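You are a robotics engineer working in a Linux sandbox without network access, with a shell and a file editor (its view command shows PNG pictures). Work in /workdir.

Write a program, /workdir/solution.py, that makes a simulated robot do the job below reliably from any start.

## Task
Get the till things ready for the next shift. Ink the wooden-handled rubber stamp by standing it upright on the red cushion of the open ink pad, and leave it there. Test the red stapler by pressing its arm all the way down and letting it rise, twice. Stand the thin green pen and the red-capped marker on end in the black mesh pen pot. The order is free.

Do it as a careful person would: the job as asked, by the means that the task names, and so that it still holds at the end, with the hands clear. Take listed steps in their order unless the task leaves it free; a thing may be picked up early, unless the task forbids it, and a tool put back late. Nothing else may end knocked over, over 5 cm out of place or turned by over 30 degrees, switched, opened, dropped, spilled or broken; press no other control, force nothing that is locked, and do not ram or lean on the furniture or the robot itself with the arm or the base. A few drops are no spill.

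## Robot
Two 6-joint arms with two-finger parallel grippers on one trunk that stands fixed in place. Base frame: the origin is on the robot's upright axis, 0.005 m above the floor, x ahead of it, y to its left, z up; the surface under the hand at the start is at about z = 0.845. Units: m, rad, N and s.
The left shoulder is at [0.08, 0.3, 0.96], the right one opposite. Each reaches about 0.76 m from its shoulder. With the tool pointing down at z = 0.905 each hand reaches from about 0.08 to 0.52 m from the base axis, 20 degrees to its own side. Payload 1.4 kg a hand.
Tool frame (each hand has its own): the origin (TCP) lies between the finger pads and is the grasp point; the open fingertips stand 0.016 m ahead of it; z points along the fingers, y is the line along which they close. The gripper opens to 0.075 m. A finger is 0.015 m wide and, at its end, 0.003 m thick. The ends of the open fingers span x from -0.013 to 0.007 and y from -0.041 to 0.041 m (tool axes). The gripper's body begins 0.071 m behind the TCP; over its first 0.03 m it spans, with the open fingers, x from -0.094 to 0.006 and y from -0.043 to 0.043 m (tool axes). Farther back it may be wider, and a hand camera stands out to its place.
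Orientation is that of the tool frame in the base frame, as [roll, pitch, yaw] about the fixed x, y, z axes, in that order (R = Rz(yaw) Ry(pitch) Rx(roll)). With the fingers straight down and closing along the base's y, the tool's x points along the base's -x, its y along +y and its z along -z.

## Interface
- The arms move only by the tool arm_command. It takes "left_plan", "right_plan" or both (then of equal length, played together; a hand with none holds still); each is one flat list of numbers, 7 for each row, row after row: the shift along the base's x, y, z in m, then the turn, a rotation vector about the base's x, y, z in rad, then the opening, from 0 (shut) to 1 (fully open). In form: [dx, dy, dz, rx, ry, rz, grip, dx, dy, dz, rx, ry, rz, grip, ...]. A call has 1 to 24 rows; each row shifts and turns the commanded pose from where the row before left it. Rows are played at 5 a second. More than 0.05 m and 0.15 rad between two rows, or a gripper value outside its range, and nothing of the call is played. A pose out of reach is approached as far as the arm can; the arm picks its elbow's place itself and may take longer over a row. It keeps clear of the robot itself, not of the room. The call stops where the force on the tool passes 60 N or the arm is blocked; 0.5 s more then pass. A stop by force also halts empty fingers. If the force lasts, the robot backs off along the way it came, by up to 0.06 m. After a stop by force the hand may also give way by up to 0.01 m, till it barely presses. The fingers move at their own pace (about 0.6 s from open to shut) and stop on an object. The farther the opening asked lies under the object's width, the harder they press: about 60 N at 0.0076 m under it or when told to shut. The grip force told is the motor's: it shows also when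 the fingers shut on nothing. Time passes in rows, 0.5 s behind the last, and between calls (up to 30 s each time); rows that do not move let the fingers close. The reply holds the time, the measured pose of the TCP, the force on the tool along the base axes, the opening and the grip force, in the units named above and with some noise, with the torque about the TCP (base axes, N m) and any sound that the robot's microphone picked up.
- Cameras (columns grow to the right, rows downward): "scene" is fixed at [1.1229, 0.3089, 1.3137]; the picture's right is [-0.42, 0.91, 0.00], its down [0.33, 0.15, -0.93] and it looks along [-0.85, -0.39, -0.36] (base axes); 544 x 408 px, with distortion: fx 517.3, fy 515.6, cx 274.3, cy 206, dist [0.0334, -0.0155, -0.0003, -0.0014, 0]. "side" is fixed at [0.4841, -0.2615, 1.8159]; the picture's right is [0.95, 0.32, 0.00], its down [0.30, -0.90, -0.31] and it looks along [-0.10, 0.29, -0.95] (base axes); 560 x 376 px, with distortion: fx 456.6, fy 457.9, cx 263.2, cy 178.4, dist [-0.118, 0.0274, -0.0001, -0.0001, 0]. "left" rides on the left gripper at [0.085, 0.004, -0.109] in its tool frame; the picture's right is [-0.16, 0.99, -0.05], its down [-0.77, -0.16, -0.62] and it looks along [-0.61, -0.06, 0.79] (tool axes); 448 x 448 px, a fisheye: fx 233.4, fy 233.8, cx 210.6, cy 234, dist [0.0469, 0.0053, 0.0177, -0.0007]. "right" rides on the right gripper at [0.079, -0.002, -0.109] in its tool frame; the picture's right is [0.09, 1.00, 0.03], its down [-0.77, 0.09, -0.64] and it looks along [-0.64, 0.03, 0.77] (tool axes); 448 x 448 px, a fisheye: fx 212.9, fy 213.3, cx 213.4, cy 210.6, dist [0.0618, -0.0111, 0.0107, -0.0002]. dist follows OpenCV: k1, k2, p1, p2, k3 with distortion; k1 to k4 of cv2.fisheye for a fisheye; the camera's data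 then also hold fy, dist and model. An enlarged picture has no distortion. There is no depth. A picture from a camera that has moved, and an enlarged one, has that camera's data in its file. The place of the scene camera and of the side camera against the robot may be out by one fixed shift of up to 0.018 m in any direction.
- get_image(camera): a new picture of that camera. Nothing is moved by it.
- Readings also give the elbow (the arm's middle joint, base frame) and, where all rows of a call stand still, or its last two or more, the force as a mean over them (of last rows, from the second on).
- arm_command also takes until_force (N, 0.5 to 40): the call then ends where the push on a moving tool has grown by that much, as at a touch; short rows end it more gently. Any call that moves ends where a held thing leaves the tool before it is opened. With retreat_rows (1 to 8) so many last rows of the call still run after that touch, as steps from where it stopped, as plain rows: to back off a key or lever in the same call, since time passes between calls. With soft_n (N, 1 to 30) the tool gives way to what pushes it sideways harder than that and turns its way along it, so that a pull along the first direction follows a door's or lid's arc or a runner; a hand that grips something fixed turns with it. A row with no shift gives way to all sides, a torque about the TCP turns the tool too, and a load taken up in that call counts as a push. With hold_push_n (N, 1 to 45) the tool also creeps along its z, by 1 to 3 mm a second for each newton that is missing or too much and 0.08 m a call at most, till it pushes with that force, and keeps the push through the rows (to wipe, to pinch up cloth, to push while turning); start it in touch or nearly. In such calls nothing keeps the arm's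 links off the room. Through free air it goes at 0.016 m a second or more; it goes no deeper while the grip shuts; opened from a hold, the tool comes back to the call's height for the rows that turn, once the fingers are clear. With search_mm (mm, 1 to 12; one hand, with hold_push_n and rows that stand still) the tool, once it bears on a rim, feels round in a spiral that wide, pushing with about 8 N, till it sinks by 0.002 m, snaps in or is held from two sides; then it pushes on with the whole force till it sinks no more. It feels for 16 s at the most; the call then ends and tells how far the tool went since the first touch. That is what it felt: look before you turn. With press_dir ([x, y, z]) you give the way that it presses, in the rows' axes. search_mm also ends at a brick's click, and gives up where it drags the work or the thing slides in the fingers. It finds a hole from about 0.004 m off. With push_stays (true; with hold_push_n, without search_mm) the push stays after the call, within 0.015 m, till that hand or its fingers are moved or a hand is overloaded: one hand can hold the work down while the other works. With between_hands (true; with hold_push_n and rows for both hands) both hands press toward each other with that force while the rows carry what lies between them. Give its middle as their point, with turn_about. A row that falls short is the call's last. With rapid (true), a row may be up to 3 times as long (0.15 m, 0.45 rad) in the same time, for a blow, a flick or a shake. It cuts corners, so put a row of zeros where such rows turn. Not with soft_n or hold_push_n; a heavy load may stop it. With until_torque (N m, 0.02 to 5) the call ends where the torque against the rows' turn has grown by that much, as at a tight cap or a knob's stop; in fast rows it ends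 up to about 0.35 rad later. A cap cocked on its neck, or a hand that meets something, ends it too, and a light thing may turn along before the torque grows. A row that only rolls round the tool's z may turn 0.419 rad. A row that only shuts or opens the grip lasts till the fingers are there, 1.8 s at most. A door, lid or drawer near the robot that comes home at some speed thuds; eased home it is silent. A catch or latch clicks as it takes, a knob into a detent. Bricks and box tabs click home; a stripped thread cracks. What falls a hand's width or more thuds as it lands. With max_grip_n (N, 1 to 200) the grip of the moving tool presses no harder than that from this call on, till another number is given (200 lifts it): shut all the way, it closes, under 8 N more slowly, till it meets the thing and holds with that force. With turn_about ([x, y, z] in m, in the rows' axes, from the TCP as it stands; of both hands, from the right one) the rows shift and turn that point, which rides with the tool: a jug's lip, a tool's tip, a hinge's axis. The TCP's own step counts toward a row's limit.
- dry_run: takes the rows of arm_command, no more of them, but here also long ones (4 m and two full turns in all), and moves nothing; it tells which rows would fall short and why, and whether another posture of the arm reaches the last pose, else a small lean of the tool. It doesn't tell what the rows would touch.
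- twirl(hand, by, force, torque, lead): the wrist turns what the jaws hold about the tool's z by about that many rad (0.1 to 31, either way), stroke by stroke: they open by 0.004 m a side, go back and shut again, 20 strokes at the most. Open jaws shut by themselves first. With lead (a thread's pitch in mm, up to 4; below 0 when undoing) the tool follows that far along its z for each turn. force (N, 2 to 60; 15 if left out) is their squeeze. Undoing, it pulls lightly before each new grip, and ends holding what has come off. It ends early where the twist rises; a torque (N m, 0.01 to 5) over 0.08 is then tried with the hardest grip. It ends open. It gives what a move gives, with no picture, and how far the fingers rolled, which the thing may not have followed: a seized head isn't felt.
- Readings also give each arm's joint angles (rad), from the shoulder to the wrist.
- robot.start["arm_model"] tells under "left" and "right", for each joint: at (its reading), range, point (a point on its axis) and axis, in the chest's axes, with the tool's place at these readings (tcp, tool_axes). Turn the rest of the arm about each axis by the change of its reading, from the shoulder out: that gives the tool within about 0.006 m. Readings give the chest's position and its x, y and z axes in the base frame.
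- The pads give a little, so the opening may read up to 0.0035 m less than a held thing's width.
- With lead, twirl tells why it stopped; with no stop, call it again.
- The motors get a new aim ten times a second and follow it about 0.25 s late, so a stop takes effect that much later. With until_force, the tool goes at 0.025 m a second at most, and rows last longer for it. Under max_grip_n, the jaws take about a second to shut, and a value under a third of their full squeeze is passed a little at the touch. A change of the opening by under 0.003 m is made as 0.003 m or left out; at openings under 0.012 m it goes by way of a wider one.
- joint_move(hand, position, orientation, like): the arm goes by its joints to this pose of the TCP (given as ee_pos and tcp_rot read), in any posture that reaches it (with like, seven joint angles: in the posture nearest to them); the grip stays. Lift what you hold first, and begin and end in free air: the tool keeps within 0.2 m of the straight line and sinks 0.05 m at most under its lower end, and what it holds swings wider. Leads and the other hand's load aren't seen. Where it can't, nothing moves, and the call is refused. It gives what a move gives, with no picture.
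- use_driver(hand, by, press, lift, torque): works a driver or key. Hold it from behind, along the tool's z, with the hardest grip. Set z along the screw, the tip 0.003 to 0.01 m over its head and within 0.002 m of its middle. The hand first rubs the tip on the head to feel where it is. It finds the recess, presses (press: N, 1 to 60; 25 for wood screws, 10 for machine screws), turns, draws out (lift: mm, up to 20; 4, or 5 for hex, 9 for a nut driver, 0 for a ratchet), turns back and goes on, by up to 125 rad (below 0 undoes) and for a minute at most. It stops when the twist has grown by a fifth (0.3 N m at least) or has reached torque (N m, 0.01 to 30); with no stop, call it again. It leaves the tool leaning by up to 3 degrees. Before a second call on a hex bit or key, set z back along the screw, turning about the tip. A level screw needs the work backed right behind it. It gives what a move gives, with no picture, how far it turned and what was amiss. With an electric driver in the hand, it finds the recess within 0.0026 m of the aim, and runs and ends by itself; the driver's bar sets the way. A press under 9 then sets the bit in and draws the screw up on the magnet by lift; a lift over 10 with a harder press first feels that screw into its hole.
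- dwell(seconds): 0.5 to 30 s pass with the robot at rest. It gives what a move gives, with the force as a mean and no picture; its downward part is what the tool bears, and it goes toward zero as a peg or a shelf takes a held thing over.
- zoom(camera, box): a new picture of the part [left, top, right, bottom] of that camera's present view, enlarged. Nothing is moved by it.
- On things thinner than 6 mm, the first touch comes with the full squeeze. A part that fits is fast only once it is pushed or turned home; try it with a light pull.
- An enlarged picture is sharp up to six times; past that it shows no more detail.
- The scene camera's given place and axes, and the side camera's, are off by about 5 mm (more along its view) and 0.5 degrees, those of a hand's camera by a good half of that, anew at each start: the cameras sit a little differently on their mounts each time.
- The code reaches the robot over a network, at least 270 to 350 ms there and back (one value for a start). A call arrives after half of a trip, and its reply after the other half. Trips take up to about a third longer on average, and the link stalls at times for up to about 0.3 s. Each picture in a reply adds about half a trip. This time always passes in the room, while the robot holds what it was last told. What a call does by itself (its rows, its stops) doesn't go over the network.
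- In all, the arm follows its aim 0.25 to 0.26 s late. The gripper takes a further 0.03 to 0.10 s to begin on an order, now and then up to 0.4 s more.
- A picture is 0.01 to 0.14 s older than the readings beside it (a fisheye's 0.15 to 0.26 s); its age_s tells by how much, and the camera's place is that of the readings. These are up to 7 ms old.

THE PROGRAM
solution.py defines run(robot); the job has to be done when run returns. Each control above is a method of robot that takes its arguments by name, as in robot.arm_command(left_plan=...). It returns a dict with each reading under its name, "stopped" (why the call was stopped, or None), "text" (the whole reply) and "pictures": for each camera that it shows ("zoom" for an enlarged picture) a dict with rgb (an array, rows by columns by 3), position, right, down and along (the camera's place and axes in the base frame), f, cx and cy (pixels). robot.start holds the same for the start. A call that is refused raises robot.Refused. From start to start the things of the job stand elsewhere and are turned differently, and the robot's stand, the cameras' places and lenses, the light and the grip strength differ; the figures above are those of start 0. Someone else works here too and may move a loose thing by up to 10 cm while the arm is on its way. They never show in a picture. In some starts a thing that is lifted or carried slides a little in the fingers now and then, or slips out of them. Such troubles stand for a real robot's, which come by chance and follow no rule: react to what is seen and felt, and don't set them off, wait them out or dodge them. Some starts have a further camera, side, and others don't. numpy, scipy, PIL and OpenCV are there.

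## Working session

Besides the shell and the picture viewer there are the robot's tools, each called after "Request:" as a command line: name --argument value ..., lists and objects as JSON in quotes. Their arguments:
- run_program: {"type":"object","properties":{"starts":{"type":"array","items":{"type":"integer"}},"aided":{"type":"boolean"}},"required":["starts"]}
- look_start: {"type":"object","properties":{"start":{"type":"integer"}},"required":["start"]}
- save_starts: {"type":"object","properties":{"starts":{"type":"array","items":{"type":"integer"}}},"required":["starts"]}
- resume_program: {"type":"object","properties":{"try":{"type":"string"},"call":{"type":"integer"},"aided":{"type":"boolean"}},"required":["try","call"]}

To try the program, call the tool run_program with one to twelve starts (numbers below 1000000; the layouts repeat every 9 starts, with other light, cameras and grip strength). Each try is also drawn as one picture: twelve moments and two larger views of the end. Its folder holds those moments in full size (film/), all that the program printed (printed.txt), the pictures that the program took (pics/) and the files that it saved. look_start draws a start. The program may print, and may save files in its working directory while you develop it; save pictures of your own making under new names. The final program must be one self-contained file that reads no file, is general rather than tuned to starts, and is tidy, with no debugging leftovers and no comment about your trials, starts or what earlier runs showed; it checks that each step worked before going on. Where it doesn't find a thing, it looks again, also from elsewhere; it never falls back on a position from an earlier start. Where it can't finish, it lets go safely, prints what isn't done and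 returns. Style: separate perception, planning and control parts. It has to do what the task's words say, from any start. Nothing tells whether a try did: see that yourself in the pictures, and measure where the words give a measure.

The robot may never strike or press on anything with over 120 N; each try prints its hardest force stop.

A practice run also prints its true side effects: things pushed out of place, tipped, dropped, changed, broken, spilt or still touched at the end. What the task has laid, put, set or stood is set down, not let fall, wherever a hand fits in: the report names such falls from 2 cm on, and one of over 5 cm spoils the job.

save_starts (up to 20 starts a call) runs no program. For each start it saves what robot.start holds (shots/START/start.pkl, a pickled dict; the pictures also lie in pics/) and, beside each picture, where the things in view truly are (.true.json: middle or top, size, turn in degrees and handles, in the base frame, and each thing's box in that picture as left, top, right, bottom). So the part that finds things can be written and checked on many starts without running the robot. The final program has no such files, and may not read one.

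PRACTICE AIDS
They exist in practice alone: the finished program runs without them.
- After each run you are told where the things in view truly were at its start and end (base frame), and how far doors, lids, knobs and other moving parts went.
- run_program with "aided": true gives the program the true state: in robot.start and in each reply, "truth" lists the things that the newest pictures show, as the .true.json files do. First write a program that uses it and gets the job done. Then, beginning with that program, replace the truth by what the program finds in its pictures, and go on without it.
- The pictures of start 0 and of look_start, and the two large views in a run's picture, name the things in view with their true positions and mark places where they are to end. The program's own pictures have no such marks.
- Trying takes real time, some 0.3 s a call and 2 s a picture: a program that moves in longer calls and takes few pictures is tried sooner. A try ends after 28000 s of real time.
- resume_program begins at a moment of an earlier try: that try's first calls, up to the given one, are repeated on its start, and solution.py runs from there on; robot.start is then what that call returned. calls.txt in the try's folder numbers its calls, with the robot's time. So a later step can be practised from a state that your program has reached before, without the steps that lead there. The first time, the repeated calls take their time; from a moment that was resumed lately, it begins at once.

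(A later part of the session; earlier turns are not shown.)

```bash
cd /workdir && sed -n 1,330p src/g_plan.py
```

```text
# ======================================================================================================
# Planning: the arm and the room
# ======================================================================================================

FULL_GAP, FINGERTIP = 0.075, 0.016
FINGER = np.array([(1, 2, 12, 4), (-6, 2, 4, 5), (0, 3, -6, 6), (-16, 3, -8, 6), (-1, 6, -24, 8), (-30, 5, -28, 8),
                   (-5, 11, -52, 13), (-55, 8, -50, 12), (-80, 8, -56, 12)]) / 1000
TIP, TIP_RADIUS = FINGER[0, :3] * [1, 0, 1], FINGER[0, 3]
PALM = np.array([(x, y, -84, 18) for x in (-10, -44, -78) for y in (-48, -16, 16, 48)]) / 1000
WRIST = np.array([(-44, 0, -120, 34), (-44, 0, -166, 42), (-44, 0, -205, 42)]) / 1000
JOINT_STIFFNESS = np.array([80, 80, 80, 10, 10, 10])    # N m per rad


def fingers(gap):
    """Both fingers as balls (x, y, z, radius) in the tool frame."""
    finger = FINGER + [0, gap / 2, 0, 0]
    return finger, finger * [1, -1, 1, 1]


def carried(balls, pos, rot):
    """Balls that are fixed to the tool, in the base frame."""
    return np.column_stack([pos + balls[:, :3] @ rot.T, balls[:, 3]])


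def tool_rot(heading, pitch):
    """The tool pointing down, then swung outward by `pitch` and turned to `heading`."""
    return turn(heading * UP) @ turn([0, -pitch, 0]) @ np.diag([-1.0, 1.0, -1.0])


class Body:
    """Model of one arm: a base yaw, three parallel pitches, a wrist yaw and a roll, and its hand."""

    def __init__(self, start, side):
        model = start["arm_model"][side]
        chest, axes = np.array(start["chest position"]), np.array(start["chest axes"])
        self.real = [i for i, axis in enumerate(model["axis"]) if np.linalg.norm(axis) > 0.5]
        self.at, self.range = np.array(model["at"])[self.real], np.array(model["range"])[self.real]
        self.point = p = np.array(model["point"])[self.real] @ axes + chest
        self.axis = a = unit(np.array(model["axis"])[self.real] @ axes)
        self.tcp = np.array(model["tcp"]) @ axes + chest
        self.tool = Rot.from_matrix((np.array(model["tool_axes"]) @ axes).T).as_matrix()
        wrist = p[5] + a[5] * ((p[4] - p[5]) @ a[5])
        self.wrist_in_tool = self.tool.T @ (wrist - self.tcp)
        self.base = p[0] * FLAT
        self.shoulder = np.linalg.norm((p[1] - p[0])[:2]), p[1][2]
        self.lengths = [np.linalg.norm(b - c) for b, c in ((p[2], p[1]), (p[3], p[2]), (wrist, p[3]))]
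        sway_axis = np.cross(wrist - p[3], np.cross(UP, wrist - self.base))
        self.sign = np.sign([a[0][2], 1, 1, 1, a[4] @ sway_axis, a[5] @ self.tool[:, 2]])
        self.offset = self.at - self.sign * self.angles(self.tcp, self.tool)[0]
        lens = start["pictures"][side]
        self.camera = self.tool.T @ (lens["position"] - 0.011 * np.array(lens["along"]) - self.tcp)

    def angles(self, pos, rot):
        """Geometric joint angles for tool poses, and how far the arm is from its full stretch."""
        wrist = pos + rot @ self.wrist_in_tool - self.base
        yaw = np.arctan2(wrist[..., 1], wrist[..., 0])
        c, s = np.cos(yaw)[..., None], np.sin(yaw)[..., None]
        out, left = c * rot[..., 0, :] + s * rot[..., 1, :], c * rot[..., 1, :] - s * rot[..., 0, :]
        pitch = np.arctan2(out[..., 2], -rot[..., 2, 2])
        sway, roll = np.arcsin(np.clip(left[..., 2], -1, 1)), np.arctan2(left[..., 0], left[..., 1])
        upper, fore, neck = self.lengths
        r = np.hypot(wrist[..., 0], wrist[..., 1]) - neck * np.sin(pitch) - self.shoulder[0]
        z = wrist[..., 2] + neck * np.cos(pitch) - self.shoulder[1]
        span = np.hypot(r, z)
        bend = np.arccos(np.clip((span ** 2 - upper ** 2 - fore ** 2) / (2 * upper * fore), -1, 1))
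        lean = np.arctan2(r, z) - np.arctan2(fore * np.sin(bend), upper + fore * np.cos(bend))
        return np.stack([yaw, lean, bend, -pitch - lean - bend, sway, roll], -1), upper + fore - span

    def inverse(self, pos, rot):
        """Joint readings for tool poses, and their margin (about rad) to the nearest limit."""
        angles, slack = self.angles(pos, rot)
        joints = self.offset + self.sign * angles
        return joints, np.minimum(self.margin(joints), 12 * slack)

    def margin(self, joints):
        return np.minimum(joints - self.range[:, 0], self.range[:, 1] - joints).min(-1)

    def chain(self, joints):
        """The rigid motion (turn, shift) of each link from the model's posture."""
        rot, shift, motions = np.eye(3), np.zeros(3), []
        for point, axis, angle in zip(self.point, self.axis, np.moveaxis(joints - self.at, -1, 0)):
            step = turn(np.multiply.outer(angle, axis))
            shift = shift + (rot @ (point - step @ point)[..., None])[..., 0]
            rot = rot @ step
            motions.append((rot, shift))
        return motions

    def forward(self, joints):
        rot, shift = self.chain(joints)[-1]
        return rot @ self.tcp + shift, rot @ self.tool

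    def aim(self, pos, rot, force):
        """The joint aims at which the soft joints, held at a tool pose, push with just that force."""
        joints = self.inverse(pos, rot)[0]
        torques = [(link @ axis) @ np.cross(pos - link @ point - shift, force)
                   for (link, shift), point, axis in zip(self.chain(joints), self.point, self.axis)]
        return joints + torques / JOINT_STIFFNESS

    def wrist_axes(self, pos, rot):
        pitch = unit(np.cross(UP, pos + rot @ self.wrist_in_tool - self.base))
        return np.stack([pitch, unit(np.cross(pitch, rot[..., 2])), rot[..., 2]], -1)

    def pieces(self, gap):
        """The hand as groups of balls in the tool frame: fingers, palm, wrist, camera."""
        stalk = np.linspace([-0.01, 0, -0.12, 0.008], [*self.camera, 0.008], 6)
        return [*fingers(gap), PALM, WRIST, np.vstack([stalk, [*self.camera, 0.017]])]

    def links(self, joints):
        """Upper arm, forearm and wrist as pairs of balls in the base frame."""
        places = [rot @ point + shift for (rot, shift), point in zip(self.chain(joints), self.point)]
        return [np.array([[*places[k], 0.05], [*places[k + 1], 0.05]]) for k in (1, 2, 3)]


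def thing_balls(thing):
    """A thing that is carried, as balls in the base frame."""
    if thing.name == "stamp":
        balls = [(x, y, 0.009, 0.01) for x in (-0.022, 0, 0.022) for y in (-0.007, 0.007)]
        balls += [(0, 0, 0.023, 0.009), (0, 0, 0.038, 0.009), (*KNOB, KNOB_WIDTH / 2)]
    else:
        half, radius = thing.shape.points[:, 0].max(), thing.shape.rest
        balls = [(x, 0, 0, radius) for x in np.linspace(radius - half, half - radius, 12)]
    balls = np.array(balls)
    return np.column_stack([thing.place(balls[:, :3]), balls[:, 3] * thing.size])


def outside(corners, points):
    """How far points lie outside the convex hull of `corners`, seen from above."""
    hull = cv2.convexHull(np.float32(corners)[:, :2].copy())[:, 0]
    normals = unit((np.roll(hull, -1, axis=0) - hull)[:, ::-1] * [1, -1])
    return (points[..., :2] @ normals.T - (hull * normals).sum(1)).max(-1)


class Room:
    """What an arm has to keep clear of."""

    def __init__(self, counter, things, seen_area, other_hand):
        self.counter, self.things, self.seen_area, self.other_hand = counter, things, seen_area, other_hand

    def to_things(self, points):
        """Distance from points to the nearest thing; the pot counts as a tube."""
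        nearest = np.full(points.shape[:-1], 1.0)
        for thing in self.things:
            local = (points - thing.pos) @ thing.rot / thing.size
            for middle, half, corner in thing.shape.bulk:
                beyond = np.abs(local - middle) - half + [corner, corner, 0]
                level = (np.linalg.norm(np.maximum(beyond[..., :2], 0), axis=-1)
                         + np.minimum(beyond[..., :2].max(-1), 0) - corner)
                level = np.abs(level + 0.0015) - 0.0015 if thing.name == "pot" else level
                distance = (np.hypot(np.maximum(level, 0), np.maximum(beyond[..., 2], 0))
                            + np.minimum(np.maximum(level, beyond[..., 2]), 0))
                nearest = np.minimum(nearest, distance * thing.size)
        for *middle, radius in self.other_hand:
            nearest = np.minimum(nearest, np.linalg.norm(points - middle, axis=-1) - radius)
        return nearest

    def around(self, thing):
        """The room between a thing and the others."""
        balls = thing_balls(thing)
        return (self.to_things(balls[:, :3]) - balls[:, 3]).min()

    def clearances(self, pos, rot, balls):
        """For balls fixed to the tool: room to the things, room to the counter, and depth in unknown ground."""
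        points = pos[:, None] + balls[:, :3] @ np.swapaxes(rot, -1, -2)
        height = points[..., 2] - balls[:, 3] - self.counter
        unknown = np.minimum(outside(self.seen_area, points) + balls[:, 3] - 0.04, 0.11 - height)
        return self.to_things(points) - balls[:, 3], height, np.maximum(unknown, 0)


def shortfall(have, wanted):
    return np.maximum(1 - have / wanted, 0) ** 2


# ======================================================================================================
# Planning: grasps, placements and paths
# ======================================================================================================

HOVER = 0.04                    # height of the tool over a grasp, before and after it
DETOUR = 1.5                    # cost of setting a thing down on the way to take it anew
PEN_WIDTHS = {"pen": 0.009, "marker": 0.0175}
KNOB, KNOB_WIDTH = 0.06 * UP, 0.03
# Where the stamp's block can be held: a point in it, the axis along which the fingers close, and its width there.
BLOCK_HOLDS = [*(((0, y, 0.01), 0, 0.062) for y in (-0.008, 0, 0.008)),
               *(((x, 0, 0.01), 1, 0.032) for x in (-0.02, 0.02)),
               *(((x, y, 0.009), 2, 0.017) for x in (-0.023, 0.023) for y in (-0.007, 0.007))]
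STAPLER_PRESS = np.array([-0.053, 0, 0.056])
STAPLER_TRAVEL = 0.018
HARDEST_PUSH = 52.0
# Where an idle hand waits and where it looks from: degrees inward of straight ahead, and reach.
PARKED, NEAR_LOOKOUT, FAR_LOOKOUT = (-4, 0.32), (20, 0.34), (38, 0.41)


@dataclass
class Grasp:
    """A tool pose in a thing's frame."""
    pos: np.ndarray
    rot: np.ndarray
    width: float            # of the thing between the fingers
    cost: float = 0.0
    skew: float = 0.0       # the fingers come down turned by this much, and turn the thing as they shut
    slack: float = 0.025    # how much wider than the thing they open

    @property
    def open_gap(self):
        return min((self.width + self.slack + 0.014 * abs(np.sin(self.skew))) / np.cos(self.skew), FULL_GAP)

    @property
    def release_gap(self):
        return min(self.width + max(0.017, self.width), FULL_GAP)

    def on(self, where):
        """The tool's pose for one pose of the held thing, or for many."""
        return where.pos + where.rot @ self.pos, where.rot @ self.rot

    def swung(self, thing, share=1.0):
        """A resting thing as the shutting fingers turn it."""
        return thing.turned(turn(share * self.skew * UP), thing.pos + thing.rot @ (self.pos + self.rot @ TIP))

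    def onto(self, thing):
        """The tool's pose for taking a resting thing."""
        return self.on(self.swung(thing))


@dataclass
class Places:
    """Poses to set a thing down in."""
    pos: np.ndarray
    rot: np.ndarray
    lift: np.ndarray        # the way up from there
    beyond: np.ndarray      # how much lower the hand may feel for the ground
    cost: np.ndarray

    def __getitem__(self, index):
        return Places(*(column[index] for column in vars(self).values()))

    @staticmethod
    def of(rows):
        return Places(*map(np.array, zip(*rows)))

    @staticmethod
    def join(groups):
        return Places(*map(np.concatenate, zip(*(vars(group).values() for group in groups))))

    def dearer(self, extra):
        return replace(self, cost=self.cost + extra)


@dataclass
class Plan:
    cost: float
    side: str
    grasp: Grasp
    stopovers: Places = None    # where the thing may be laid down for a better grasp; None: straight to its goal


def pen_grasps(pen, to_stand):
    """Grasps across a lying pen, with the fingertips on the counter: near an end to stand it up, else any."""
    slants, tilts, offsets = [(0, bank) for bank in (0, -8, 8)], range(-35, 31, 5), (-0.044, 0.044)
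    if not to_stand:
        slants += [(0, bank) for bank in (-16, 16, -23, 23)] + [(skew, 0) for skew in (-15, 15, -30, 30, -45, 45)]
        tilts, offsets = range(-45, 46, 5), (-0.052, -0.035, 0, 0.035, 0.052)
    grasps, depth = [], pen.rot.T @ UP * (TIP_RADIUS - pen.shape.rest * pen.size)
    for way, (skew, bank), tilt, offset in itertools.product((1, -1), slants, tilts, offsets):
        ahead = way * unit(pen.rot[:, 0] * FLAT)
        upright = np.stack([ahead, np.cross(ahead, UP), -UP], 1)
        rot = pen.rot.T @ turn(bank * DEG * ahead) @ upright @ turn([0, tilt * DEG, 0])
        cost = abs(bank / 10) ** 1.7 + abs(skew) / 15 + 0.25 * (tilt / 30) ** 2 + 0.7 * (abs(offset) > 0.05)
        pos = depth + [offset * pen.size, 0, 0] - rot @ TIP
        grasps.append(Grasp(pos, rot, PEN_WIDTHS[pen.name] * pen.size, cost, skew * DEG))
        if not to_stand:
            grasps.append(replace(grasps[-1], cost=cost + 1.5, slack=0.012))
    return grasps


def knob_holds(pitches):
    """Tool orientations that close across the stamp's handle, each with its cost."""
    return [(tool_rot(heading * DEG, pitch * DEG) @ turn(roll * DEG * UP), 0.04 * abs(roll))
            for heading, pitch, roll in itertools.product(range(0, 360, 10), pitches, (0, -20, 20))]


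def tipped_stamp_grasps(stamp):
    """Grasps on the knob or the block of a stamp that has fallen over."""
    holds = [(KNOB, KNOB_WIDTH, *hold) for hold in knob_holds(range(-135, 136, 10))]
    for (point, axis, width), way, angle in itertools.product(BLOCK_HOLDS, (1, -1), range(0, 360, 8)):
        holds.append((point, width, np.roll(np.diag([way, way, 1]), axis - 1, 0) @ turn([0, angle * DEG, 0]), 0.6))
    body, grasps = thing_balls(stamp)[:, None], []
    for point, width, rot, cost in holds:
        grasp = Grasp(stamp.size * np.array(point) - rot @ [-0.001, 0, 0.007], rot, stamp.size * width, cost)
        shut, wide = (carried(np.vstack(fingers(gap)), *grasp.on(stamp)) for gap in (width + 0.012, grasp.open_gap))
        to_body = np.linalg.norm(shut[:, :3] - body[..., :3], axis=-1) - shut[:, 3] - body[..., 3]
        if to_body.min() > 0 and (wide[:, 2] - wide[:, 3]).min() > (body[..., 2] - body[..., 3]).min() + 0.002:
            grasps.append(grasp)
    return grasps


def grasps_for(thing, to_stand=True):
    if thing.name in PENS:
        return pen_grasps(thing, to_stand)
    if is_tipped(thing):
        return tipped_stamp_grasps(thing)
    return [Grasp(KNOB * thing.size - rot @ [-0.004, 0, 0], rot, KNOB_WIDTH * thing.size, cost, slack=FULL_GAP)
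            for rot, cost in knob_holds(range(10, 76, 5))]


def cushion_places(pad):
    return Places.of((pad.place(CUSHION), turn(pad.yaw * UP + (half + off) * DEG * UP), 0.022 * UP, 0.01, abs(off) / 16)
                     for half in (0, 180) for off in (0, -6, 6, -12, 12))


def pot_places(pen, pot, down, room):
    """Poses of a pen in the pot with its end `down` (1 or -1 along its x) on the floor."""
    half, radius = pen.shape.points[:, 0].max() * pen.size, pen.shape.rest * pen.size
    steps = np.arange(-0.027, 0.028, 0.003)
    feet = pot.pos + [(x, y, POT_FLOOR) for x in steps for y in steps if np.hypot(x, y) < 0.029]
    rows = []
    for lean, bearing in [(0, 0)] + list(itertools.product((7, 14, 20), range(0, 360, 45))):
        axis = turn(bearing * DEG * UP) @ turn([0, lean * DEG, 0]) @ UP
        free = room.to_things(feet[:, None] + np.linspace(0.005, 0.13, 14)[:, None] * axis).min(1) - radius
        foot, cost = feet[free.argmax()], 0.02 * lean + 2.5 * shortfall(free.max(), 0.022)
        rows += [(foot + (half + short) * axis, turn(spin * DEG * axis) @ frame_along(-down * axis),
                  axis * (POT_RIM * pot.size + 0.02 - short) / axis[2], 0.006 - short, cost + 120 * short)
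                 for spin in range(0, 360, 12) for short in (0, 0.008)]
    return Places.of(rows)


class Planner:
    def __init__(self, belief, arms):
        self.belief, self.arms = belief, arms
        self.footprints = np.zeros((0, 3))      # where things were seen to rest: that much is surely counter
        self.failed = {name: [] for name in SHAPES}
```

```bash
cd /workdir && sed -n 331,560p src/g_plan.py
```

```text
        self.random = np.random.default_rng(0)

    def note_footprints(self):
        points = np.vstack([self.footprints] + [thing.place(thing.shape.points) for thing in self.belief.things()])
        if len(points):
            self.footprints = points[cv2.convexHull(np.float32(points[:, :2]), returnPoints=False)[:, 0]]

    def room(self, side, *but):
        other = self.arms[SIDES[side == "left"]]
        pos, rot = self.belief.hand(other.side)
        hand = [(-0.02, 0, -0.04, 0.07), (-0.044, 0, -0.11, 0.1), (-0.044, 0, -0.2, 0.1), (*other.body.camera, 0.04)]
        balls = [(*(pos + rot @ point), radius) for *point, radius in hand]
        seen = np.vstack([self.footprints, *(0.7 * arm.body.base for arm in self.arms.values()), [0.3, 0, 0]])
        return Room(self.belief.counter, self.belief.things(*but), seen, balls)

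    def joints(self, side, pos, rot):
        return self.arms[side].body.inverse(*self.belief.as_read(side, pos, rot))

    def pose_costs(self, side, pos, rot, lift, gap, room):
        """Cost of working at each of many tool poses and of coming straight down to it; inf if impossible."""
        costs = np.full(len(pos), np.inf)
        able = np.flatnonzero(self.arms[side].body.inverse(pos, rot)[1] > -0.25)
        if not len(able):
            return costs
        lift = np.broadcast_to(lift, pos.shape)
        margin = np.min([self.joints(side, pos[able] + k * lift[able], rot[able])[1] for k in (0, 1)], 0)
        able, margin = able[margin > 0.03], margin[margin > 0.03]
        balls = np.vstack(self.arms[side].body.pieces(gap))
        tips = balls[:, 2] > -0.015
        to_things, height, unknown = room.clearances(pos[able], rot[able], balls)
        free = np.minimum(to_things + 0.006 * tips, np.where(tips, 1, height + 0.004)).min(1)
        tight = 4 * shortfall(free, 0.03) + 16 * shortfall(free, 0.01) + 12 * unknown.max(1)
        costs[able] = np.where(free > 0.004, 2 * shortfall(margin, 0.2) + tight, np.inf)
        return costs

    def grasp_costs(self, side, thing, grasps, room):
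        pos, rot = map(np.array, zip(*(grasp.onto(thing) for grasp in grasps)))
        costs = np.array([grasp.cost + self.grudge(side, thing.name, grasp) for grasp in grasps])
        gaps = np.array([grasp.open_gap for grasp in grasps])
        for gap in set(gaps):
            costs[gaps == gap] += self.pose_costs(side, pos[gaps == gap], rot[gaps == gap], HOVER * UP, gap, room)
        needed = min(room.around(thing) - 0.0005, 0.005)
        for k in np.flatnonzero(costs < np.inf):
            if grasps[k].skew and min(room.around(grasps[k].swung(thing, share / 4)) for share in range(1, 5)) < needed:
                costs[k] = np.inf
        return costs

    def grudge(self, side, name, grasp):
        """Extra cost of a grasp that is like some which have failed."""
        return sum(0.4 + np.exp(-np.sum((grasp.rot - plan.grasp.rot) ** 2) / 0.1)
                   for plan in self.failed[name] if plan.side == side)

    def place_costs(self, side, grasp, places, room):
        return self.pose_costs(side, *grasp.on(places), places.lift, grasp.release_gap, room) + places.cost

    def goals(self, thing, room):
        """A function that gives the poses in which the thing may end when held by a certain grasp."""
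        if thing.name == "stamp":
            places = cushion_places(self.belief.thing("pad"))
            return lambda grasp: places
        ends = {down: pot_places(thing, self.belief.thing("pot"), down, room) for down in (1, -1)}
        return lambda grasp: ends[-1 if (grasp.pos + 0.01 * grasp.rot[:, 2])[0] > 0 else 1]

    def free_spots(self, thing, room, rest):
        """Free places on the counter for a thing that is tilted as in orientation `rest`."""
        low, high = self.footprints.min(0), self.footprints.max(0)
        height = room.counter + max(-(thing.shape.points @ rest[2]).min(), 0) * thing.size
        grid = np.array([(x, y, height) for x in np.arange(low[0], high[0], 0.02)
                         for y in np.arange(low[1], high[1], 0.02)])
        grid = grid[outside(self.footprints, grid) < 0]
        rots = turn(np.arange(0, 360, 15)[:, None] * DEG * UP) @ rest
        pos, rots = np.repeat(grid, len(rots), 0), np.tile(rots, (len(grid), 1, 1))
        balls = thing_balls(replace(thing, pos=np.zeros(3), rot=np.eye(3)))
        points = pos[:, None] + balls[:, :3] @ np.swapaxes(rots, 1, 2)
        free = (room.to_things(points) - balls[:, 3]).min(1)
        cost = 2 * np.linalg.norm(pos - thing.pos, axis=1) + shortfall(free, 0.04)
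        good = (free > 0.018) & (outside(self.footprints, points).max(1) < 0.025)
        return Places(pos, rots, np.tile(0.025 * UP, (len(pos), 1)), np.full(len(pos), 0.01), cost)[good]

    def refuges(self, side, name):
        """Places on the counter for a held thing that cannot go to its goal; the flatter it lies, the better."""
        thing, room = self.belief.thing(name), self.room(side, name)
        if name == "stamp":
            rests = [(turn([angle * DEG, 0, 0]), abs(angle) / 30) for angle in (0, -90, 90)]
        else:
            rests = [(turn([0, angle * DEG, 0]), abs(angle) / 6) for angle in range(-60, 61, 20)]
        return Places.join(self.free_spots(thing, room, rest).dearer(cost) for rest, cost in rests)

    def stopovers(self, thing, rest):
        """For each way round, the best places to set a thing down in orientation `rest` and take it on to its goal."""
        spots = self.free_spots(thing, self.room("right", thing.name), rest)
        onward, grasps = np.full(len(spots.cost), np.inf), grasps_for(replace(thing, rot=rest))
        for side in SIDES:
            room = self.room(side, thing.name)
            goals = self.goals(thing, room)
            rated = [(grasp.cost + self.place_costs(side, grasp, goals(grasp), room).min(), grasp)
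                     for grasp in grasps if grasp.cost < 0.35]
            for cost, grasp in sorted((pair for pair in rated if pair[0] < np.inf), key=lambda pair: pair[0])[:40]:
                again = self.pose_costs(side, *grasp.on(spots), HOVER * UP, grasp.open_gap, room)
                onward = np.minimum(onward, cost + again)
        spots = spots.dearer(onward)[np.argsort(onward + spots.cost)]
        ways = np.unique(spots.rot, axis=0, return_inverse=True)[1].ravel()
        return spots[[k for way in set(ways) for k in np.flatnonzero(ways == way)[:30]]]

    def fetch(self, name):
        """The best way to pick a thing up: for its goal at once, or for a stopover from which that is easier."""
        thing, plans = self.belief.thing(name), []
        rooms, grasps = {side: self.room(side, name) for side in SIDES}, grasps_for(thing)
        for side, room in rooms.items():
            goals = self.goals(thing, room)
            plans += [Plan(cost + self.place_costs(side, grasp, goals(grasp), room).min(), side, grasp)
                      for grasp, cost in zip(grasps, self.grasp_costs(side, thing, grasps, room)) if cost < np.inf]
        if all(plan.cost > DETOUR for plan in plans):
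            rolls = (0, -90, 90) if is_tipped(thing) else (0,)
            spots = Places.join(self.stopovers(thing, turn([roll * DEG, 0, 0])) for roll in rolls)
            grasps = grasps_for(thing, to_stand=False)
            for side, room in rooms.items():
                costs = self.grasp_costs(side, thing, grasps, room)
                for k in np.argsort(costs)[:min(np.isfinite(costs).sum(), 80)]:
                    onward = self.place_costs(side, grasps[k], spots, room).min(initial=np.inf)
                    plans.append(Plan(DETOUR + costs[k] + onward, side, grasps[k], spots))
        return min((plan for plan in plans if plan.cost < np.inf), key=lambda plan: plan.cost, default=None)

    def placement(self, plan, name, grasp):
        """The best pose to set a thing down in, as it now sits in the hand."""
        side, room = plan.side, self.room(plan.side, name)
        places = plan.stopovers or self.goals(self.belief.thing(name), room)(grasp)
        swing = Rot.from_matrix(grasp.on(places)[1] @ self.belief.hand(side)[1].T).magnitude()
        costs = self.place_costs(side, grasp, places, room) + 0.3 * np.minimum(swing, 0.5)
        return places[costs.argmin()] if costs.min() < np.inf else None

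    def press(self):
        """The best way to put the shut fingertips on the front of the stapler's arm."""
        stapler, plans = self.belief.thing("stapler"), []
        for side in SIDES:
            body, grasps = self.arms[side].body, []
            out = stapler.place(STAPLER_PRESS) - body.base
            for pitch, roll in itertools.product(range(0, 41, 4), range(-90, 91, 15)):
                rot = tool_rot(np.arctan2(out[1], out[0]), pitch * DEG) @ turn(roll * DEG * UP)
                rot = stapler.rot.T @ rot
                cost = ((pitch - 10) / 20) ** 2 + 0.3 * (roll / 90) ** 2
                grasps.append(Grasp(STAPLER_PRESS * stapler.size - rot @ [0.002, 0, FINGERTIP], rot, 0, cost, slack=0))
            pos, rot = map(np.array, zip(*(grasp.on(stapler) for grasp in grasps)))
            costs = self.pose_costs(side, pos - 0.02 * UP, rot, (HOVER + 0.02) * UP, 0.0, self.room(side, "stapler"))
            for k in np.flatnonzero(costs < np.inf):
                deepest = self.belief.as_read(side, pos[k] - 0.03 * UP, rot[k])
                margin = body.margin(body.aim(*deepest, -HARDEST_PUSH * UP))
                cost = costs[k] + grasps[k].cost + 2 * shortfall(margin, 0.1) + self.grudge(side, "stapler", grasps[k])
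                plans.append(Plan(cost, side, grasps[k]))
        return min(plans, key=lambda plan: plan.cost, default=None)

    def station(self, side, inward, reach):
        """A tool pose high over the counter, from which the hand's camera overlooks it."""
        base = self.arms[side].body.base
        heading = -np.sign(base[1]) * inward * DEG
        pos = base + [reach * np.cos(heading), reach * np.sin(heading), self.belief.counter + 0.23]
        return pos, tool_rot(heading, 38 * DEG)

    def near(self, side, pos, rot):
        """A tool pose at that place, swung outward or inward only as far as the arm needs."""
        swings = np.array(sorted(range(-60, 61, 2), key=abs)) * DEG
        rots = turn(np.outer(swings, self.arms[side].body.wrist_axes(pos, rot)[:, 0])) @ rot
        return pos, rots[np.minimum(self.joints(side, pos, rots)[1], 0.03).argmax()]

    def gate(self, side, pos, rot):
        """Where a pen is brought upright, short of a tool pose over the pot: if it falls here, it stays in reach."""
        return self.near(side, pos - 0.1 * unit((pos - self.arms[side].body.base) * FLAT), rot)

    def present_grasp(self, side, name):
        thing, (pos, rot) = self.belief.thing(name), self.belief.hand(side)
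        return Grasp((pos - thing.pos) @ thing.rot, thing.rot.T @ rot, self.arms[side].gap + 0.001)

    def path(self, side, pos, rot):
        """Postures that lead clear of everything from the present one to a tool pose, or None."""
        body, rate = self.arms[side].body, self.path_rating(side)
        first, (last, margin) = body.inverse(*self.belief.readings[side])[0], self.joints(side, pos, rot)
        if margin < -0.06:
            return None

        def option(vias):
            corners = np.vstack([first, np.clip([*vias, last], body.range[:, 0] + 0.02, body.range[:, 1] - 0.02)])
            return (*rate(corners), corners)

        def over(pose, heights):
            return [self.joints(side, *self.near(side, pose[0] + height * UP, pose[1]))[0] for height in heights]

        ups, downs = over(self.belief.hand(side), (0.02, 0.06, 0.11, 0.17)), over((pos, rot), (0, 0.03, 0.08, 0.14))
        cost, lack, corners = min(map(option, [(), *itertools.product(ups, downs)]), key=lambda rated: rated[0])
        for width in np.geomspace(0.3, 0.04, 150 * (len(corners) > 2 or lack > 0)):
            vias = corners[1:-1] if len(corners) > 2 else np.linspace(first, last, 4)[1:-1]
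            tried = option(vias + width * self.random.normal(size=vias.shape) * (self.random.random(vias.shape) < 0.4))
            if tried[0] < cost:
                cost, lack, corners = tried
        TRACE("path", side, cost, lack, len(corners))
        return corners if lack < 0.004 else None

    def path_rating(self, side):
        """A function that gives the cost of a path through some postures, and by how much it lacks room."""
        arm, name = self.arms[side], self.belief.load(side)
        room, balls = self.room(side, name), np.vstack(arm.body.pieces(arm.gap))
        berth, fall_cost = (0.018, 40) if name == "stamp" else (0.035, 8)
        if name:
            load, (hand_pos, hand_rot) = thing_balls(self.belief.thing(name)), self.belief.hand(side)
            load[:, :3] = (load[:, :3] - hand_pos) @ hand_rot
            balls = np.vstack([balls, load])

        def rate(corners):
            legs = np.linalg.norm(np.diff(corners, axis=0) * [1, 1, 0.8, 0.6, 0.5, 0.3], axis=1)
            postures = np.vstack([np.linspace(*corners[k:k + 2], 2 + int(leg / 0.03)) for k, leg in enumerate(legs)])
            pos, rot = self.belief.as_true(side, *arm.body.forward(postures))
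            to_things, height, unknown = room.clearances(pos, rot, balls)
            free = np.minimum(to_things, height + 0.012).min(1)
            tight = 8 * shortfall(free, berth) + 30 * unknown.max(1)
            if name:    # The load may swing down in the fingers, and should neither fall far nor off the counter.
                levers = load[:, :3] @ np.swapaxes(rot, 1, 2)
                lengths = np.linalg.norm(levers, axis=-1, keepdims=True)
                swung = np.concatenate([lengths * unit(levers - k * lengths * UP) for k in (0.7, 2.5)], 1)
                tight += 8 * shortfall(room.to_things(pos[:, None] + swung).min(1), berth + 0.005)
                tight += fall_cost * height[:, -len(load):].mean(1)
                tight += 300 * np.maximum(outside(self.footprints, pos + levers.mean(1)), 0)
            lack = max(min(0.012, free[0], free[-1]) - 0.002 - free.min(), 0)
            return legs.sum() * (1 + tight.mean()) + 1000 * lack, lack

        return rate
```

```bash
cd /workdir && cat src/h_arm.py src/i_job.py; cat dev/trace.py
```

```text
# ======================================================================================================
# Control
# ======================================================================================================

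ROWS = 24
ROW_SHIFT, ROW_TURN = 0.03, 0.11
FEEL_STEP = 0.005
PRESS_STEP = 5.0    # N


class Setback(Exception):
    """A step did not go as planned."""


class Mishap(Setback):
    """A setback that is no fault of the plan."""


class Arm:
    """Moves one arm.  The poses that it is given are true ones, as far as the belief knows its errors."""

    def __init__(self, robot, side, body, belief):
        self.robot, self.side, self.body, self.belief = robot, side, body, belief
        self.joints = np.array(robot.start[side + "_joint angles"])[body.real]
        self.opening = FULL_GAP
        self.pos, self.rot = body.tcp, body.tool
        self.lead = np.zeros(6)     # by how much the command has run ahead of the tool since that last moved freely
        self.read(robot.start)

    def read(self, reply):
        side = self.side
        joints = np.array(reply[side + "_joint angles"])[self.body.real]
        self.belief.fade(side + " sag", np.exp(-np.linalg.norm(joints - self.joints) / 1.5), ARM_SAG)
        self.joints, self.gap, self.force = joints, reply[side + "_finger_gap"], reply[side + "_wrist_force"]
        pos, rot = np.array(reply[side + "_ee_pos"]), Rot.from_euler("xyz", reply[side + "_tcp_rot"]).as_matrix()
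        self.lead -= np.append(pos - self.pos, turn_between(self.rot, rot))
        self.belief.readings[side] = self.pos, self.rot = pos, rot

    @property
    def holds(self):
        """Whether something keeps the fingers from shutting."""
        return self.opening == 0 and self.gap > 0.004

    def play(self, steps, **options):
        """Plays rows of shift and turn."""
        rows = [[*step, self.opening / FULL_GAP] for step in steps]
        self.lead += np.sum(steps, axis=0)
        for first in range(0, len(rows), ROWS):
            plan = {self.side + "_plan": [float(value) for row in rows[first:first + ROWS] for value in row]}
            reply = self.robot.arm_command(**plan, **options)
            self.read(reply)
            if reply["stopped"]:
                raise (Mishap if "held thing" in reply["stopped"] else Setback)(reply["stopped"])

    def grip(self, opening, force=40):
        self.opening = min(opening, FULL_GAP)
        self.play([np.zeros(6)] * 2, max_grip_n=force)

    def follow(self, postures, pace):
        """Goes from posture to posture, evenly in all joints."""
        pos, rot = self.body.forward(np.vstack([np.linspace(a, b, 300) for a, b in zip(postures, postures[1:])]))
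        shifts = np.linalg.norm(np.diff(pos, axis=0), axis=1)
        turns = Rot.from_matrix(rot[1:] @ np.swapaxes(rot[:-1], 1, 2)).magnitude()
        run = np.append(0, np.cumsum(np.maximum(shifts / ROW_SHIFT, turns / ROW_TURN)))
        speeds = np.ones(int(run[-1] / pace) + 3)
        speeds[[0, -1]] = 0.35
        stations = np.searchsorted(run, run[-1] * np.cumsum(speeds) / speeds.sum()).clip(0, len(run) - 1)
        poses = [(self.pos, self.rot), *zip(pos[stations], rot[stations])]
        self.play([[*(b[0] - a[0]), *turn_between(a[1], b[1])] for a, b in zip(poses, poses[1:])])

    def shift(self, way, twist=(0, 0, 0), stride=0.012):
        count = 1 + int(max(np.linalg.norm(way) / stride, np.linalg.norm(twist) / ROW_TURN))
        self.play([np.append(way, twist) / count] * count)

    def error(self, pos, rot):
        """The shift and the turn that are left to a pose."""
        pos, rot = self.belief.as_read(self.side, pos, rot)
        return pos - self.pos, turn_between(self.rot, rot)

    def is_at(self, pos, rot, distance, angle=None):
        way, twist = self.error(pos, rot)
        return np.linalg.norm(way) < distance and np.linalg.norm(twist) < (angle or 0.008 + 8 * distance)

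    def move(self, pos, rot, tolerance=0.002):
        """Goes straight to a pose in free air, and makes up for what the soft joints fall short."""
        for _ in range(4):
            if not self.is_at(pos, rot, tolerance):
                self.shift(*self.error(pos, rot))

    def push(self, pos, rot, force):
        """Winds the joints up so that the tool, stopped at a pose as read, pushes with that force and not askew."""
        pos, rot = self.body.forward(self.body.aim(pos, rot, force))
        self.shift(pos - self.pos - self.lead[:3], turn_between(self.rot, rot) - self.lead[3:])

    def touch(self, pos, rot, way, beyond):
        """Goes along `way` to a pose and at most that far past it, till the tool stops following.

        Gives how far short of the pose it ends.  The joints stick for some millimetres even in free air, so
        only a halt over several steps counts as a touch.
        """
        self.lead[:] = 0
        halted_at, lag = self.pos, 0.0
        for _ in range(50):
            error, twist = self.error(pos, rot)
            left = error @ way
            aside = error - left * way
            if lag > (0.019 if left > 0.002 else 0.014):
                self.shift(-self.lead[:3], -self.lead[3:])
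                return left
            if lag:
                give = (self.body.forward(self.body.aim(self.pos, self.rot, way))[0] - self.pos) @ way
                lag += FEEL_STEP
                self.push(self.pos + aside, turn(twist) @ self.rot, way * (self.lead[:3] @ way + FEEL_STEP) / give)
            elif left < -beyond:
                return left
            else:
                lag = np.clip(left - 0.004, FEEL_STEP, 0.014)
                steer = 0.7 * (np.linalg.norm(aside) > 0.0015 or np.linalg.norm(twist) > 0.02)
                self.shift(lag * way + steer * aside, steer * twist, stride=0.008)
            TRACE("step", left * 1000, lag * 1000, (self.pos - halted_at) @ way * 1000, aside * 1000, self.force)
            if (self.pos - halted_at) @ way > 0.001 + 0.12 * lag:
                self.lead[:] = 0
                halted_at, lag = self.pos, 0.0
        raise Setback("the arm does not follow")

    def press(self, travel):
        """Pushes down what the tool touches till it has given about `travel` and gives no more, then lifts off.

        Tells whether it got there.
        """
        start, rot, depths = self.pos, self.rot, [0.0]

        def bottomed(count):
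            return (len(depths) > count and 0.8 * travel < depths[-1 - count] < 2.5 * travel
                    and abs(depths[-1] - depths[-1 - count]) < 0.00035 * PRESS_STEP * count)

        try:
            while not bottomed(2) and len(depths) < 16 and np.linalg.norm(self.force) < HARDEST_PUSH:
                self.push(start - depths[-1] * UP, rot, -len(depths) * PRESS_STEP * UP)
                depths.append(start[2] - self.pos[2])
                TRACE("press", PRESS_STEP * (len(depths) - 1), (self.pos - start) * 1000, self.force)
                if np.linalg.norm((self.pos - start) * FLAT) > 0.022:
                    return False
            return bottomed(1)
        finally:
            for step in range(len(depths) - 4, 0, -2):
                self.push(start - depths[step] * UP, rot, -step * PRESS_STEP * UP)
            self.push(start + 0.016 * UP, rot, 0 * UP)
            self.move(*self.belief.as_true(self.side, start + 0.014 * UP, rot), tolerance=0.004)

# ======================================================================================================
# The job
# ======================================================================================================

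CHORES = {"stapler": "pressing the stapler twice", "stamp": "standing the stamp on the ink pad",
          "pen": "standing the pen in the pot", "marker": "standing the marker in the pot"}
GOALS = {"stamp": "pad", "pen": "pot", "marker": "pot"}
MOST_TRIES = 10


class Job:
    def __init__(self, robot):
        start = robot.start
        bodies = {side: Body(start, side) for side in SIDES}
        counter = np.mean([start[side + "_ee_pos"][2] for side in SIDES]) - 0.038
        self.belief = Belief(list(start["pictures"]), counter, {side: bodies[side].wrist_axes for side in SIDES})
        self.arms = {side: Arm(robot, side, bodies[side], self.belief) for side in SIDES}
        self.eyes, self.planner = Eyes(robot, self.belief, self.arms), Planner(self.belief, self.arms)
        self.troubles = (Setback, robot.Refused)
        self.tries = dict.fromkeys(CHORES, 0)
        self.presses = 0

    # ---- getting about and looking

    def travel(self, side, pos, rot):
        arm = self.arms[side]
        if arm.is_at(pos, rot, 0.012):
            return
        postures = self.planner.path(side, pos, rot)
        if postures is None:
            raise Setback(f"no clear way for the {side} hand")
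        arm.follow(postures, 0.7 if self.belief.load(side) else 1.0)
        if not arm.is_at(pos, rot, 0.04):
            raise Setback(f"the {side} hand did not arrive")

    def rise(self, side, height, back=0.0):
        pos, rot = self.belief.hand(side)
        self.arms[side].move(*self.planner.near(side, pos + height * UP - back * rot[:, 2], rot), tolerance=0.01)

    def stand_back(self, side, station=PARKED):
        self.travel(side, *self.planner.station(side, *station))
        if self.arms[side].opening < FULL_GAP:
            self.arms[side].grip(FULL_GAP)

    def survey(self):
        """Looks over the whole counter, from further lookouts while something is not found."""
        missing = list(JOB_THINGS)
        for stations in ((NEAR_LOOKOUT, NEAR_LOOKOUT), (PARKED, FAR_LOOKOUT), (FAR_LOOKOUT, PARKED)):
            for side, station in sorted(zip(SIDES, stations), key=lambda pair: self.arms[pair[0]].pos[2]):
                self.stand_back(side, station)
            views = self.eyes.overview()
            missing = [name for name in missing if not self.eyes.locate(name, views)]
            for side in SIDES:
                self.stand_back(side)
            if not missing:
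                break
        for name in missing:
            self.belief.forget(name)
            self.eyes.disturbed.add(name)
        self.planner.note_footprints()

    def follow_up(self, view, name):
        """Tracks a resting thing from a hand's view, and searches for it if it is gone.  Tells if its place is known."""
        return self.eyes.track(name, view) > GAINSAID or self.eyes.find(name, self.eyes.overview(name))

    def look(self, side, *but):
        """A view from a hand.  What does not show in it where it was is looked for."""
        view, missed = self.eyes.glance(side, *but)
        for name in missed:
            self.follow_up(view, name)
        return view

    def recheck(self, side, name):
        """Looks at a thing again from where the hand is.  Tells whether it is still about where it was."""
        before = self.belief.thing(name)
        if not self.follow_up(self.look(side, name), name):
            raise Setback(f"the {name} is out of sight")
        TRACE("recheck", name, before.distance(self.belief.thing(name)))
        return before.distance(self.belief.thing(name)) < 0.012

    def approach(self, plan, name, heights):
        """Comes down over a thing in stages, with a look at each."""
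        arm = self.arms[plan.side]
        for height in heights:
            pos, rot = plan.grasp.onto(self.belief.thing(name))
            if height < HOVER:
                arm.move(pos + height * UP, rot)
            else:
                self.travel(plan.side, *self.planner.near(plan.side, pos + height * UP, rot))
            if not self.recheck(plan.side, name):
                raise Mishap(f"the {name} is no longer where it was")
            if arm.opening != plan.grasp.open_gap:
                arm.grip(plan.grasp.open_gap)

    # ---- the stapler

    def test_stapler(self, plan):
        self.approach(plan, "stapler", (0.09, HOVER, 0.015))
        arm = self.arms[plan.side]
        while self.presses < 2:
            stapler = self.belief.thing("stapler")
            short = arm.touch(*plan.grasp.on(stapler), -UP, -0.005)
            TRACE("stapler touched", short)
            if short > 0.012:
                raise Setback("the fingers met something over the stapler")
            if not arm.press(STAPLER_TRAVEL * stapler.size):
                raise Setback("the stapler's arm did not go all the way down")
            self.presses += 1
            if not self.recheck(plan.side, "stapler"):
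                raise Setback("the stapler's arm has not come back to where it was")
        self.rise(plan.side, HOVER)

    # ---- picking up and setting down

    def pick(self, plan, name):
        side, arm, grasp = plan.side, self.arms[plan.side], plan.grasp
        self.approach(plan, name, (0.09, HOVER, 0.024))
        self.eyes.disturbed.add(name)
        short = arm.touch(*grasp.onto(self.belief.thing(name)), -UP, 0.01 if name in PENS else -0.0015)
        TRACE("down at grasp", name, short)
        if short > 0.007:
            raise Setback(f"the fingers met something over the {name}")
        if not self.recheck(side, name):
            raise Setback(f"the {name} has shifted")
        thing = grasp.swung(self.belief.thing(name))
        pos, rot = grasp.on(thing)
        if name in PENS and abs(rot[2, 1]) > 0.07:      # Banked fingers get lower once they are narrower.
            arm.grip(grasp.width + 0.01)
            arm.touch(pos, rot, -UP, 0.01)
        if grasp.skew:
            arm.grip(0, force=5)
        arm.grip(0)
        TRACE("gripped", name, arm.gap)
        if not (arm.holds and -0.006 < arm.gap - grasp.width < 0.005):
            arm.grip(grasp.open_gap)
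            raise Setback(f"the fingers missed the {name}")
        self.eyes.note_grasp(side, thing, pos)
        self.rise(side, 0.028)

    def check_load(self, side, name):
        """Feels whether a thing is still in the fingers, and looks how it sits there.  Tells whether it showed."""
        if not self.arms[side].holds:
            raise Mishap(f"the {name} has slipped from the fingers")
        seen = self.eyes.track(name, self.look(side)) > 0
        TRACE("load", name, seen, self.arms[side].gap, self.planner.present_grasp(side, name).pos)
        return seen

    def carry(self, plan, name):
        """Takes the held thing to just over where it is to go; gives that place and the grasp."""
        side, arm = plan.side, self.arms[plan.side]
        for _ in range(7):
            seen = self.check_load(side, name)
            grasp = self.planner.present_grasp(side, name)
            place = self.planner.placement(plan, name, grasp)
            if place is None:
                raise Mishap(f"the {name} cannot be put in its place as it is held")
            pos, rot = grasp.on(place)
            over = pos + place.lift, rot
            if arm.is_at(*over, 0.016):
                if not seen:
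                    raise Setback(f"the {name} does not show in the fingers")
                arm.move(*over)
                return place, grasp
            far_from_pot = name in PENS and not plan.stopovers and not arm.is_at(*over, 0.14, 0.7)
            self.travel(side, *(self.planner.gate(side, *over) if far_from_pot else over))
            if not (plan.stopovers or far_from_pot):
                self.recheck(side, GOALS[name])
        raise Setback(f"the {name} did not come to rest over its place")

    def set_down(self, plan, name):
        """Carries the held thing to its place, and lets go once it is felt and seen to be there."""
        side, arm = plan.side, self.arms[plan.side]
        for _ in range(3):
            place, grasp = self.carry(plan, name)
            pos, rot = grasp.on(place)
            short = arm.touch(pos, rot, -unit(place.lift), place.beyond)
            self.check_load(side, name)
            miss = np.linalg.norm(self.belief.thing(name).pos - place.pos)
            TRACE("down at place", name, short, miss)
            if miss < (0.013 if name == "stamp" else 0.02) and (plan.stopovers or self.recheck(side, GOALS[name])):
                return self.let_go(side, name)
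            arm.move(pos + place.lift, rot, tolerance=0.005)
        raise Setback(f"the {name} does not go down in its place")

    def let_go(self, side, name):
        arm, thing, grasp = self.arms[side], self.belief.thing(name), self.planner.present_grasp(side, name)
        arm.grip(arm.gap + 0.007)
        self.eyes.note_release(thing)
        arm.grip(grasp.release_gap)
        self.rise(side, 0.035, back=0.025)

    def put_back(self, side, name):
        """Sets a held thing down on a free part of the counter, going by touch."""
        grasp = self.planner.present_grasp(side, name)
        place = self.planner.placement(Plan(0, side, grasp, self.planner.refuges(side, name)), name, grasp)
        if place:
            pos, rot = grasp.on(place)
            self.travel(side, pos + place.lift, rot)
        self.arms[side].touch(*self.belief.hand(side), -UP, 0.15)
        self.let_go(side, name)

    def free_hands(self):
        """Sets down what a hand still holds, and lifts both hands off whatever they are at."""
        for side, arm in self.arms.items():
            name = self.belief.load(side)
            if name and arm.holds:
                self.put_back(side, name)
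            elif name:
                self.belief.forget(name)
                arm.grip(0.015)
            if self.belief.hand(side)[0][2] < self.belief.counter + 0.1:
                self.rise(side, 0.05)

    # ---- the whole

    def is_done(self, name):
        if name == "stapler":
            return self.presses >= 2
        if not self.belief.knows(name, GOALS[name]):
            return False
        thing, goal = self.belief.thing(name), self.belief.thing(GOALS[name])
        return on_cushion(thing, goal) if name == "stamp" else in_pot(thing, goal)

    def take_stock(self):
        """Frees and withdraws the hands, and sees how things stand.  Tells whether that worked."""
        for _ in range(4):
            try:
                self.free_hands()
                self.survey()
                return True
            except self.troubles as trouble:
                print(f"Setback in standing back: {trouble}")
        return False

    def attempt(self, name):
        """Takes a chore one step further, or learns that the plan for it does not work."""
        plan = None
        try:
            for needed in (name, GOALS.get(name, name)):
                if not self.belief.knows(needed):
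                    raise Setback(f"the {needed} is not to be seen")
            plan = self.planner.press() if name == "stapler" else self.planner.fetch(name)
            if plan is None:
                raise Setback(f"no hand gets at the {name}")
            TRACE("plan", name, plan.cost, plan.side, plan.grasp.pos, plan.grasp.cost, plan.stopovers and "stopover")
            if name == "stapler":
                self.test_stapler(plan)
            else:
                self.pick(plan, name)
                self.set_down(plan, name)
        except self.troubles as trouble:
            print(f"Setback in {CHORES[name]}: {trouble}")
            if plan and not isinstance(trouble, Mishap):
                self.planner.failed[name].append(plan)
        self.tries[name] += 1 if plan else 4

    def run(self):
        while self.take_stock():
            left = [name for name in CHORES if not self.is_done(name) and self.tries[name] < MOST_TRIES]
            if not left:
                break
            self.attempt(min(left, key=lambda name: self.tries[name] // 4))
        undone = [words for name, words in CHORES.items() if not self.is_done(name)]
        print("Not done: " + "; ".join(undone) + "." if undone else "All done.")


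def run(robot):
    Job(robot).run()

# ---------------------------------------------------------------- development only
import pickle as _pickle, time as _time
np.set_printoptions(precision=3, suppress=True, linewidth=200)
_NAME = {'stamp': 'rubber stamp', 'pad': 'ink pad_top', 'pen': 'pen', 'marker': 'marker pen', 'pot': 'pen pot', 'stapler': 'stapler'}
class _Dev:
    calls = 0; T = {}; log = []; ims = []; labels = []; robot = None; t = 0; draw = False
_print = print
class _Out: lines = []
def _say(*a):
    if _Dev.draw: _print(*a)
    else: _Out.lines.append(' '.join(map(str, a)))
def print(*a):
    _Out.lines.append(f'[{_Dev.calls}] !! ' + ' '.join(map(str, a))); _print(f'[{_Dev.calls}]', *a)
def _draw(view, th, size=200, extra=None):
    r = th.shape.radius * th.size + 0.02
    pa = Patch(view, th.middle, r, 2 * r / size); im = np.ascontiguousarray((pa.rgb.clip(0, 1) ** 0.7 * 255 * (0.5 + 0.5 * pa.clear[..., None])).astype(np.uint8))
    for t, c in ([(extra, (255, 0, 255))] if extra else []) + [(th, (0, 255, 255))]:
        for q in pa.outline(t, 0.005)[1]: cv2.circle(im, tuple(np.rint(q).astype(int).tolist()), 1, c, -1)
    return im[:size, :size]
def _err(th):
    t = _Dev.T.get(_NAME.get(th.name))
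    if t is None: return ''
    c = np.array(t.get('centre', t.get('top')))
    m = th.place([0, 0, 0]) if th.name in ('pen', 'marker') else th.place([0, 0, {'stamp': .039, 'pad': .014, 'pot': .0485, 'stapler': .017}[th.name]])
    return f"err {np.round((m - c) * 1000, 1)} yaw {wrap(th.yaw - t['yaw'] * DEG, th.shape.period or 1e-6) / DEG:.1f}"
def TRACE(kind, *a):
    if kind == 'fit':
        view, name, prior, fitted, edges, vote = a
        th = fitted.thing(name)
        text = f"#{view.lens.get('call', 0)} {view.camera[:2]} {name} s{edges.support:.2f} v{edges.seen:.2f} z{fitted.surprise(prior):.1f}"
        _say('    fit', text, f"vote {vote:.2f} size {th.size:.3f}", _err(th))
        if _Dev.draw:
            old = view.pos, view.rot; view.pos, view.rot = fitted.camera(view)
            _Dev.ims.append(_draw(view, th)); _Dev.labels.append(text); view.pos, view.rot = old
    elif kind == 'guess':
        _say('   guess', a[0], a[1].pos, f"{a[1].yaw / DEG:.0f} vote {a[2]:.2f}")
    elif kind == 'in pot':
        _say('   in pot', a[0], a[1].pos, a[1].rot[:, 0], a[2], _err(a[1]))
        if _Dev.draw:
            for v in a[3]:
                _Dev.ims.append(_draw(v, a[1])); _Dev.labels.append(f"#{v.lens.get('call', 0)} {v.camera[:2]} in pot {a[0]}")
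    else:
        _say(f'[{_Dev.calls} t{_Dev.t:.0f}]', kind, *(np.round(x, 4) if isinstance(x, (float, np.ndarray)) else x for x in a))
class _Recorder:
    def __init__(self, robot):
        self._robot, self.start, self.Refused = robot, robot.start, robot.Refused
        self._note('start', {}, robot.start)
    def _note(self, name, kw, reply):
        for t in reply.get('truth') or []: _Dev.T[t['name'] + ('_top' if 'top' in t else '')] = t
        for p in (reply.get('pictures') or {}).values(): p['call'] = _Dev.calls
        _Dev.t = reply.get('t', _Dev.t)
        if reply.get('stopped'): _say(f'[{_Dev.calls}] stopped:', reply['stopped'])
        if reply.get('sound'): _say(f'[{_Dev.calls}] sound:', reply['sound'])
        slim = dict(reply); slim['pictures'] = {c: {k: v for k, v in p.items() if k != 'rgb'} for c, p in (reply.get('pictures') or {}).items()}
        _Dev.log.append((name, kw, slim))
    def __getattr__(self, name):
        def call(**kw):
            _Dev.calls += 1
            reply = getattr(self._robot, name)(**kw)
            self._note(name, kw, reply)
            return reply
        return call
_run = run
def run(robot):
    t0 = _time.process_time()
    if NO_SIDE: robot.start['pictures'].pop('side', None)
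    try: _run(_Recorder(robot))
    finally:
        print('cpu', round(_time.process_time() - t0), 'calls', _Dev.calls, 'robot time', _Dev.t)
        if not _Dev.draw: _pickle.dump(_Dev.log, open('log.pkl', 'wb')); open('trace.txt', 'w').write('\n'.join(_Out.lines) + '\n')
```

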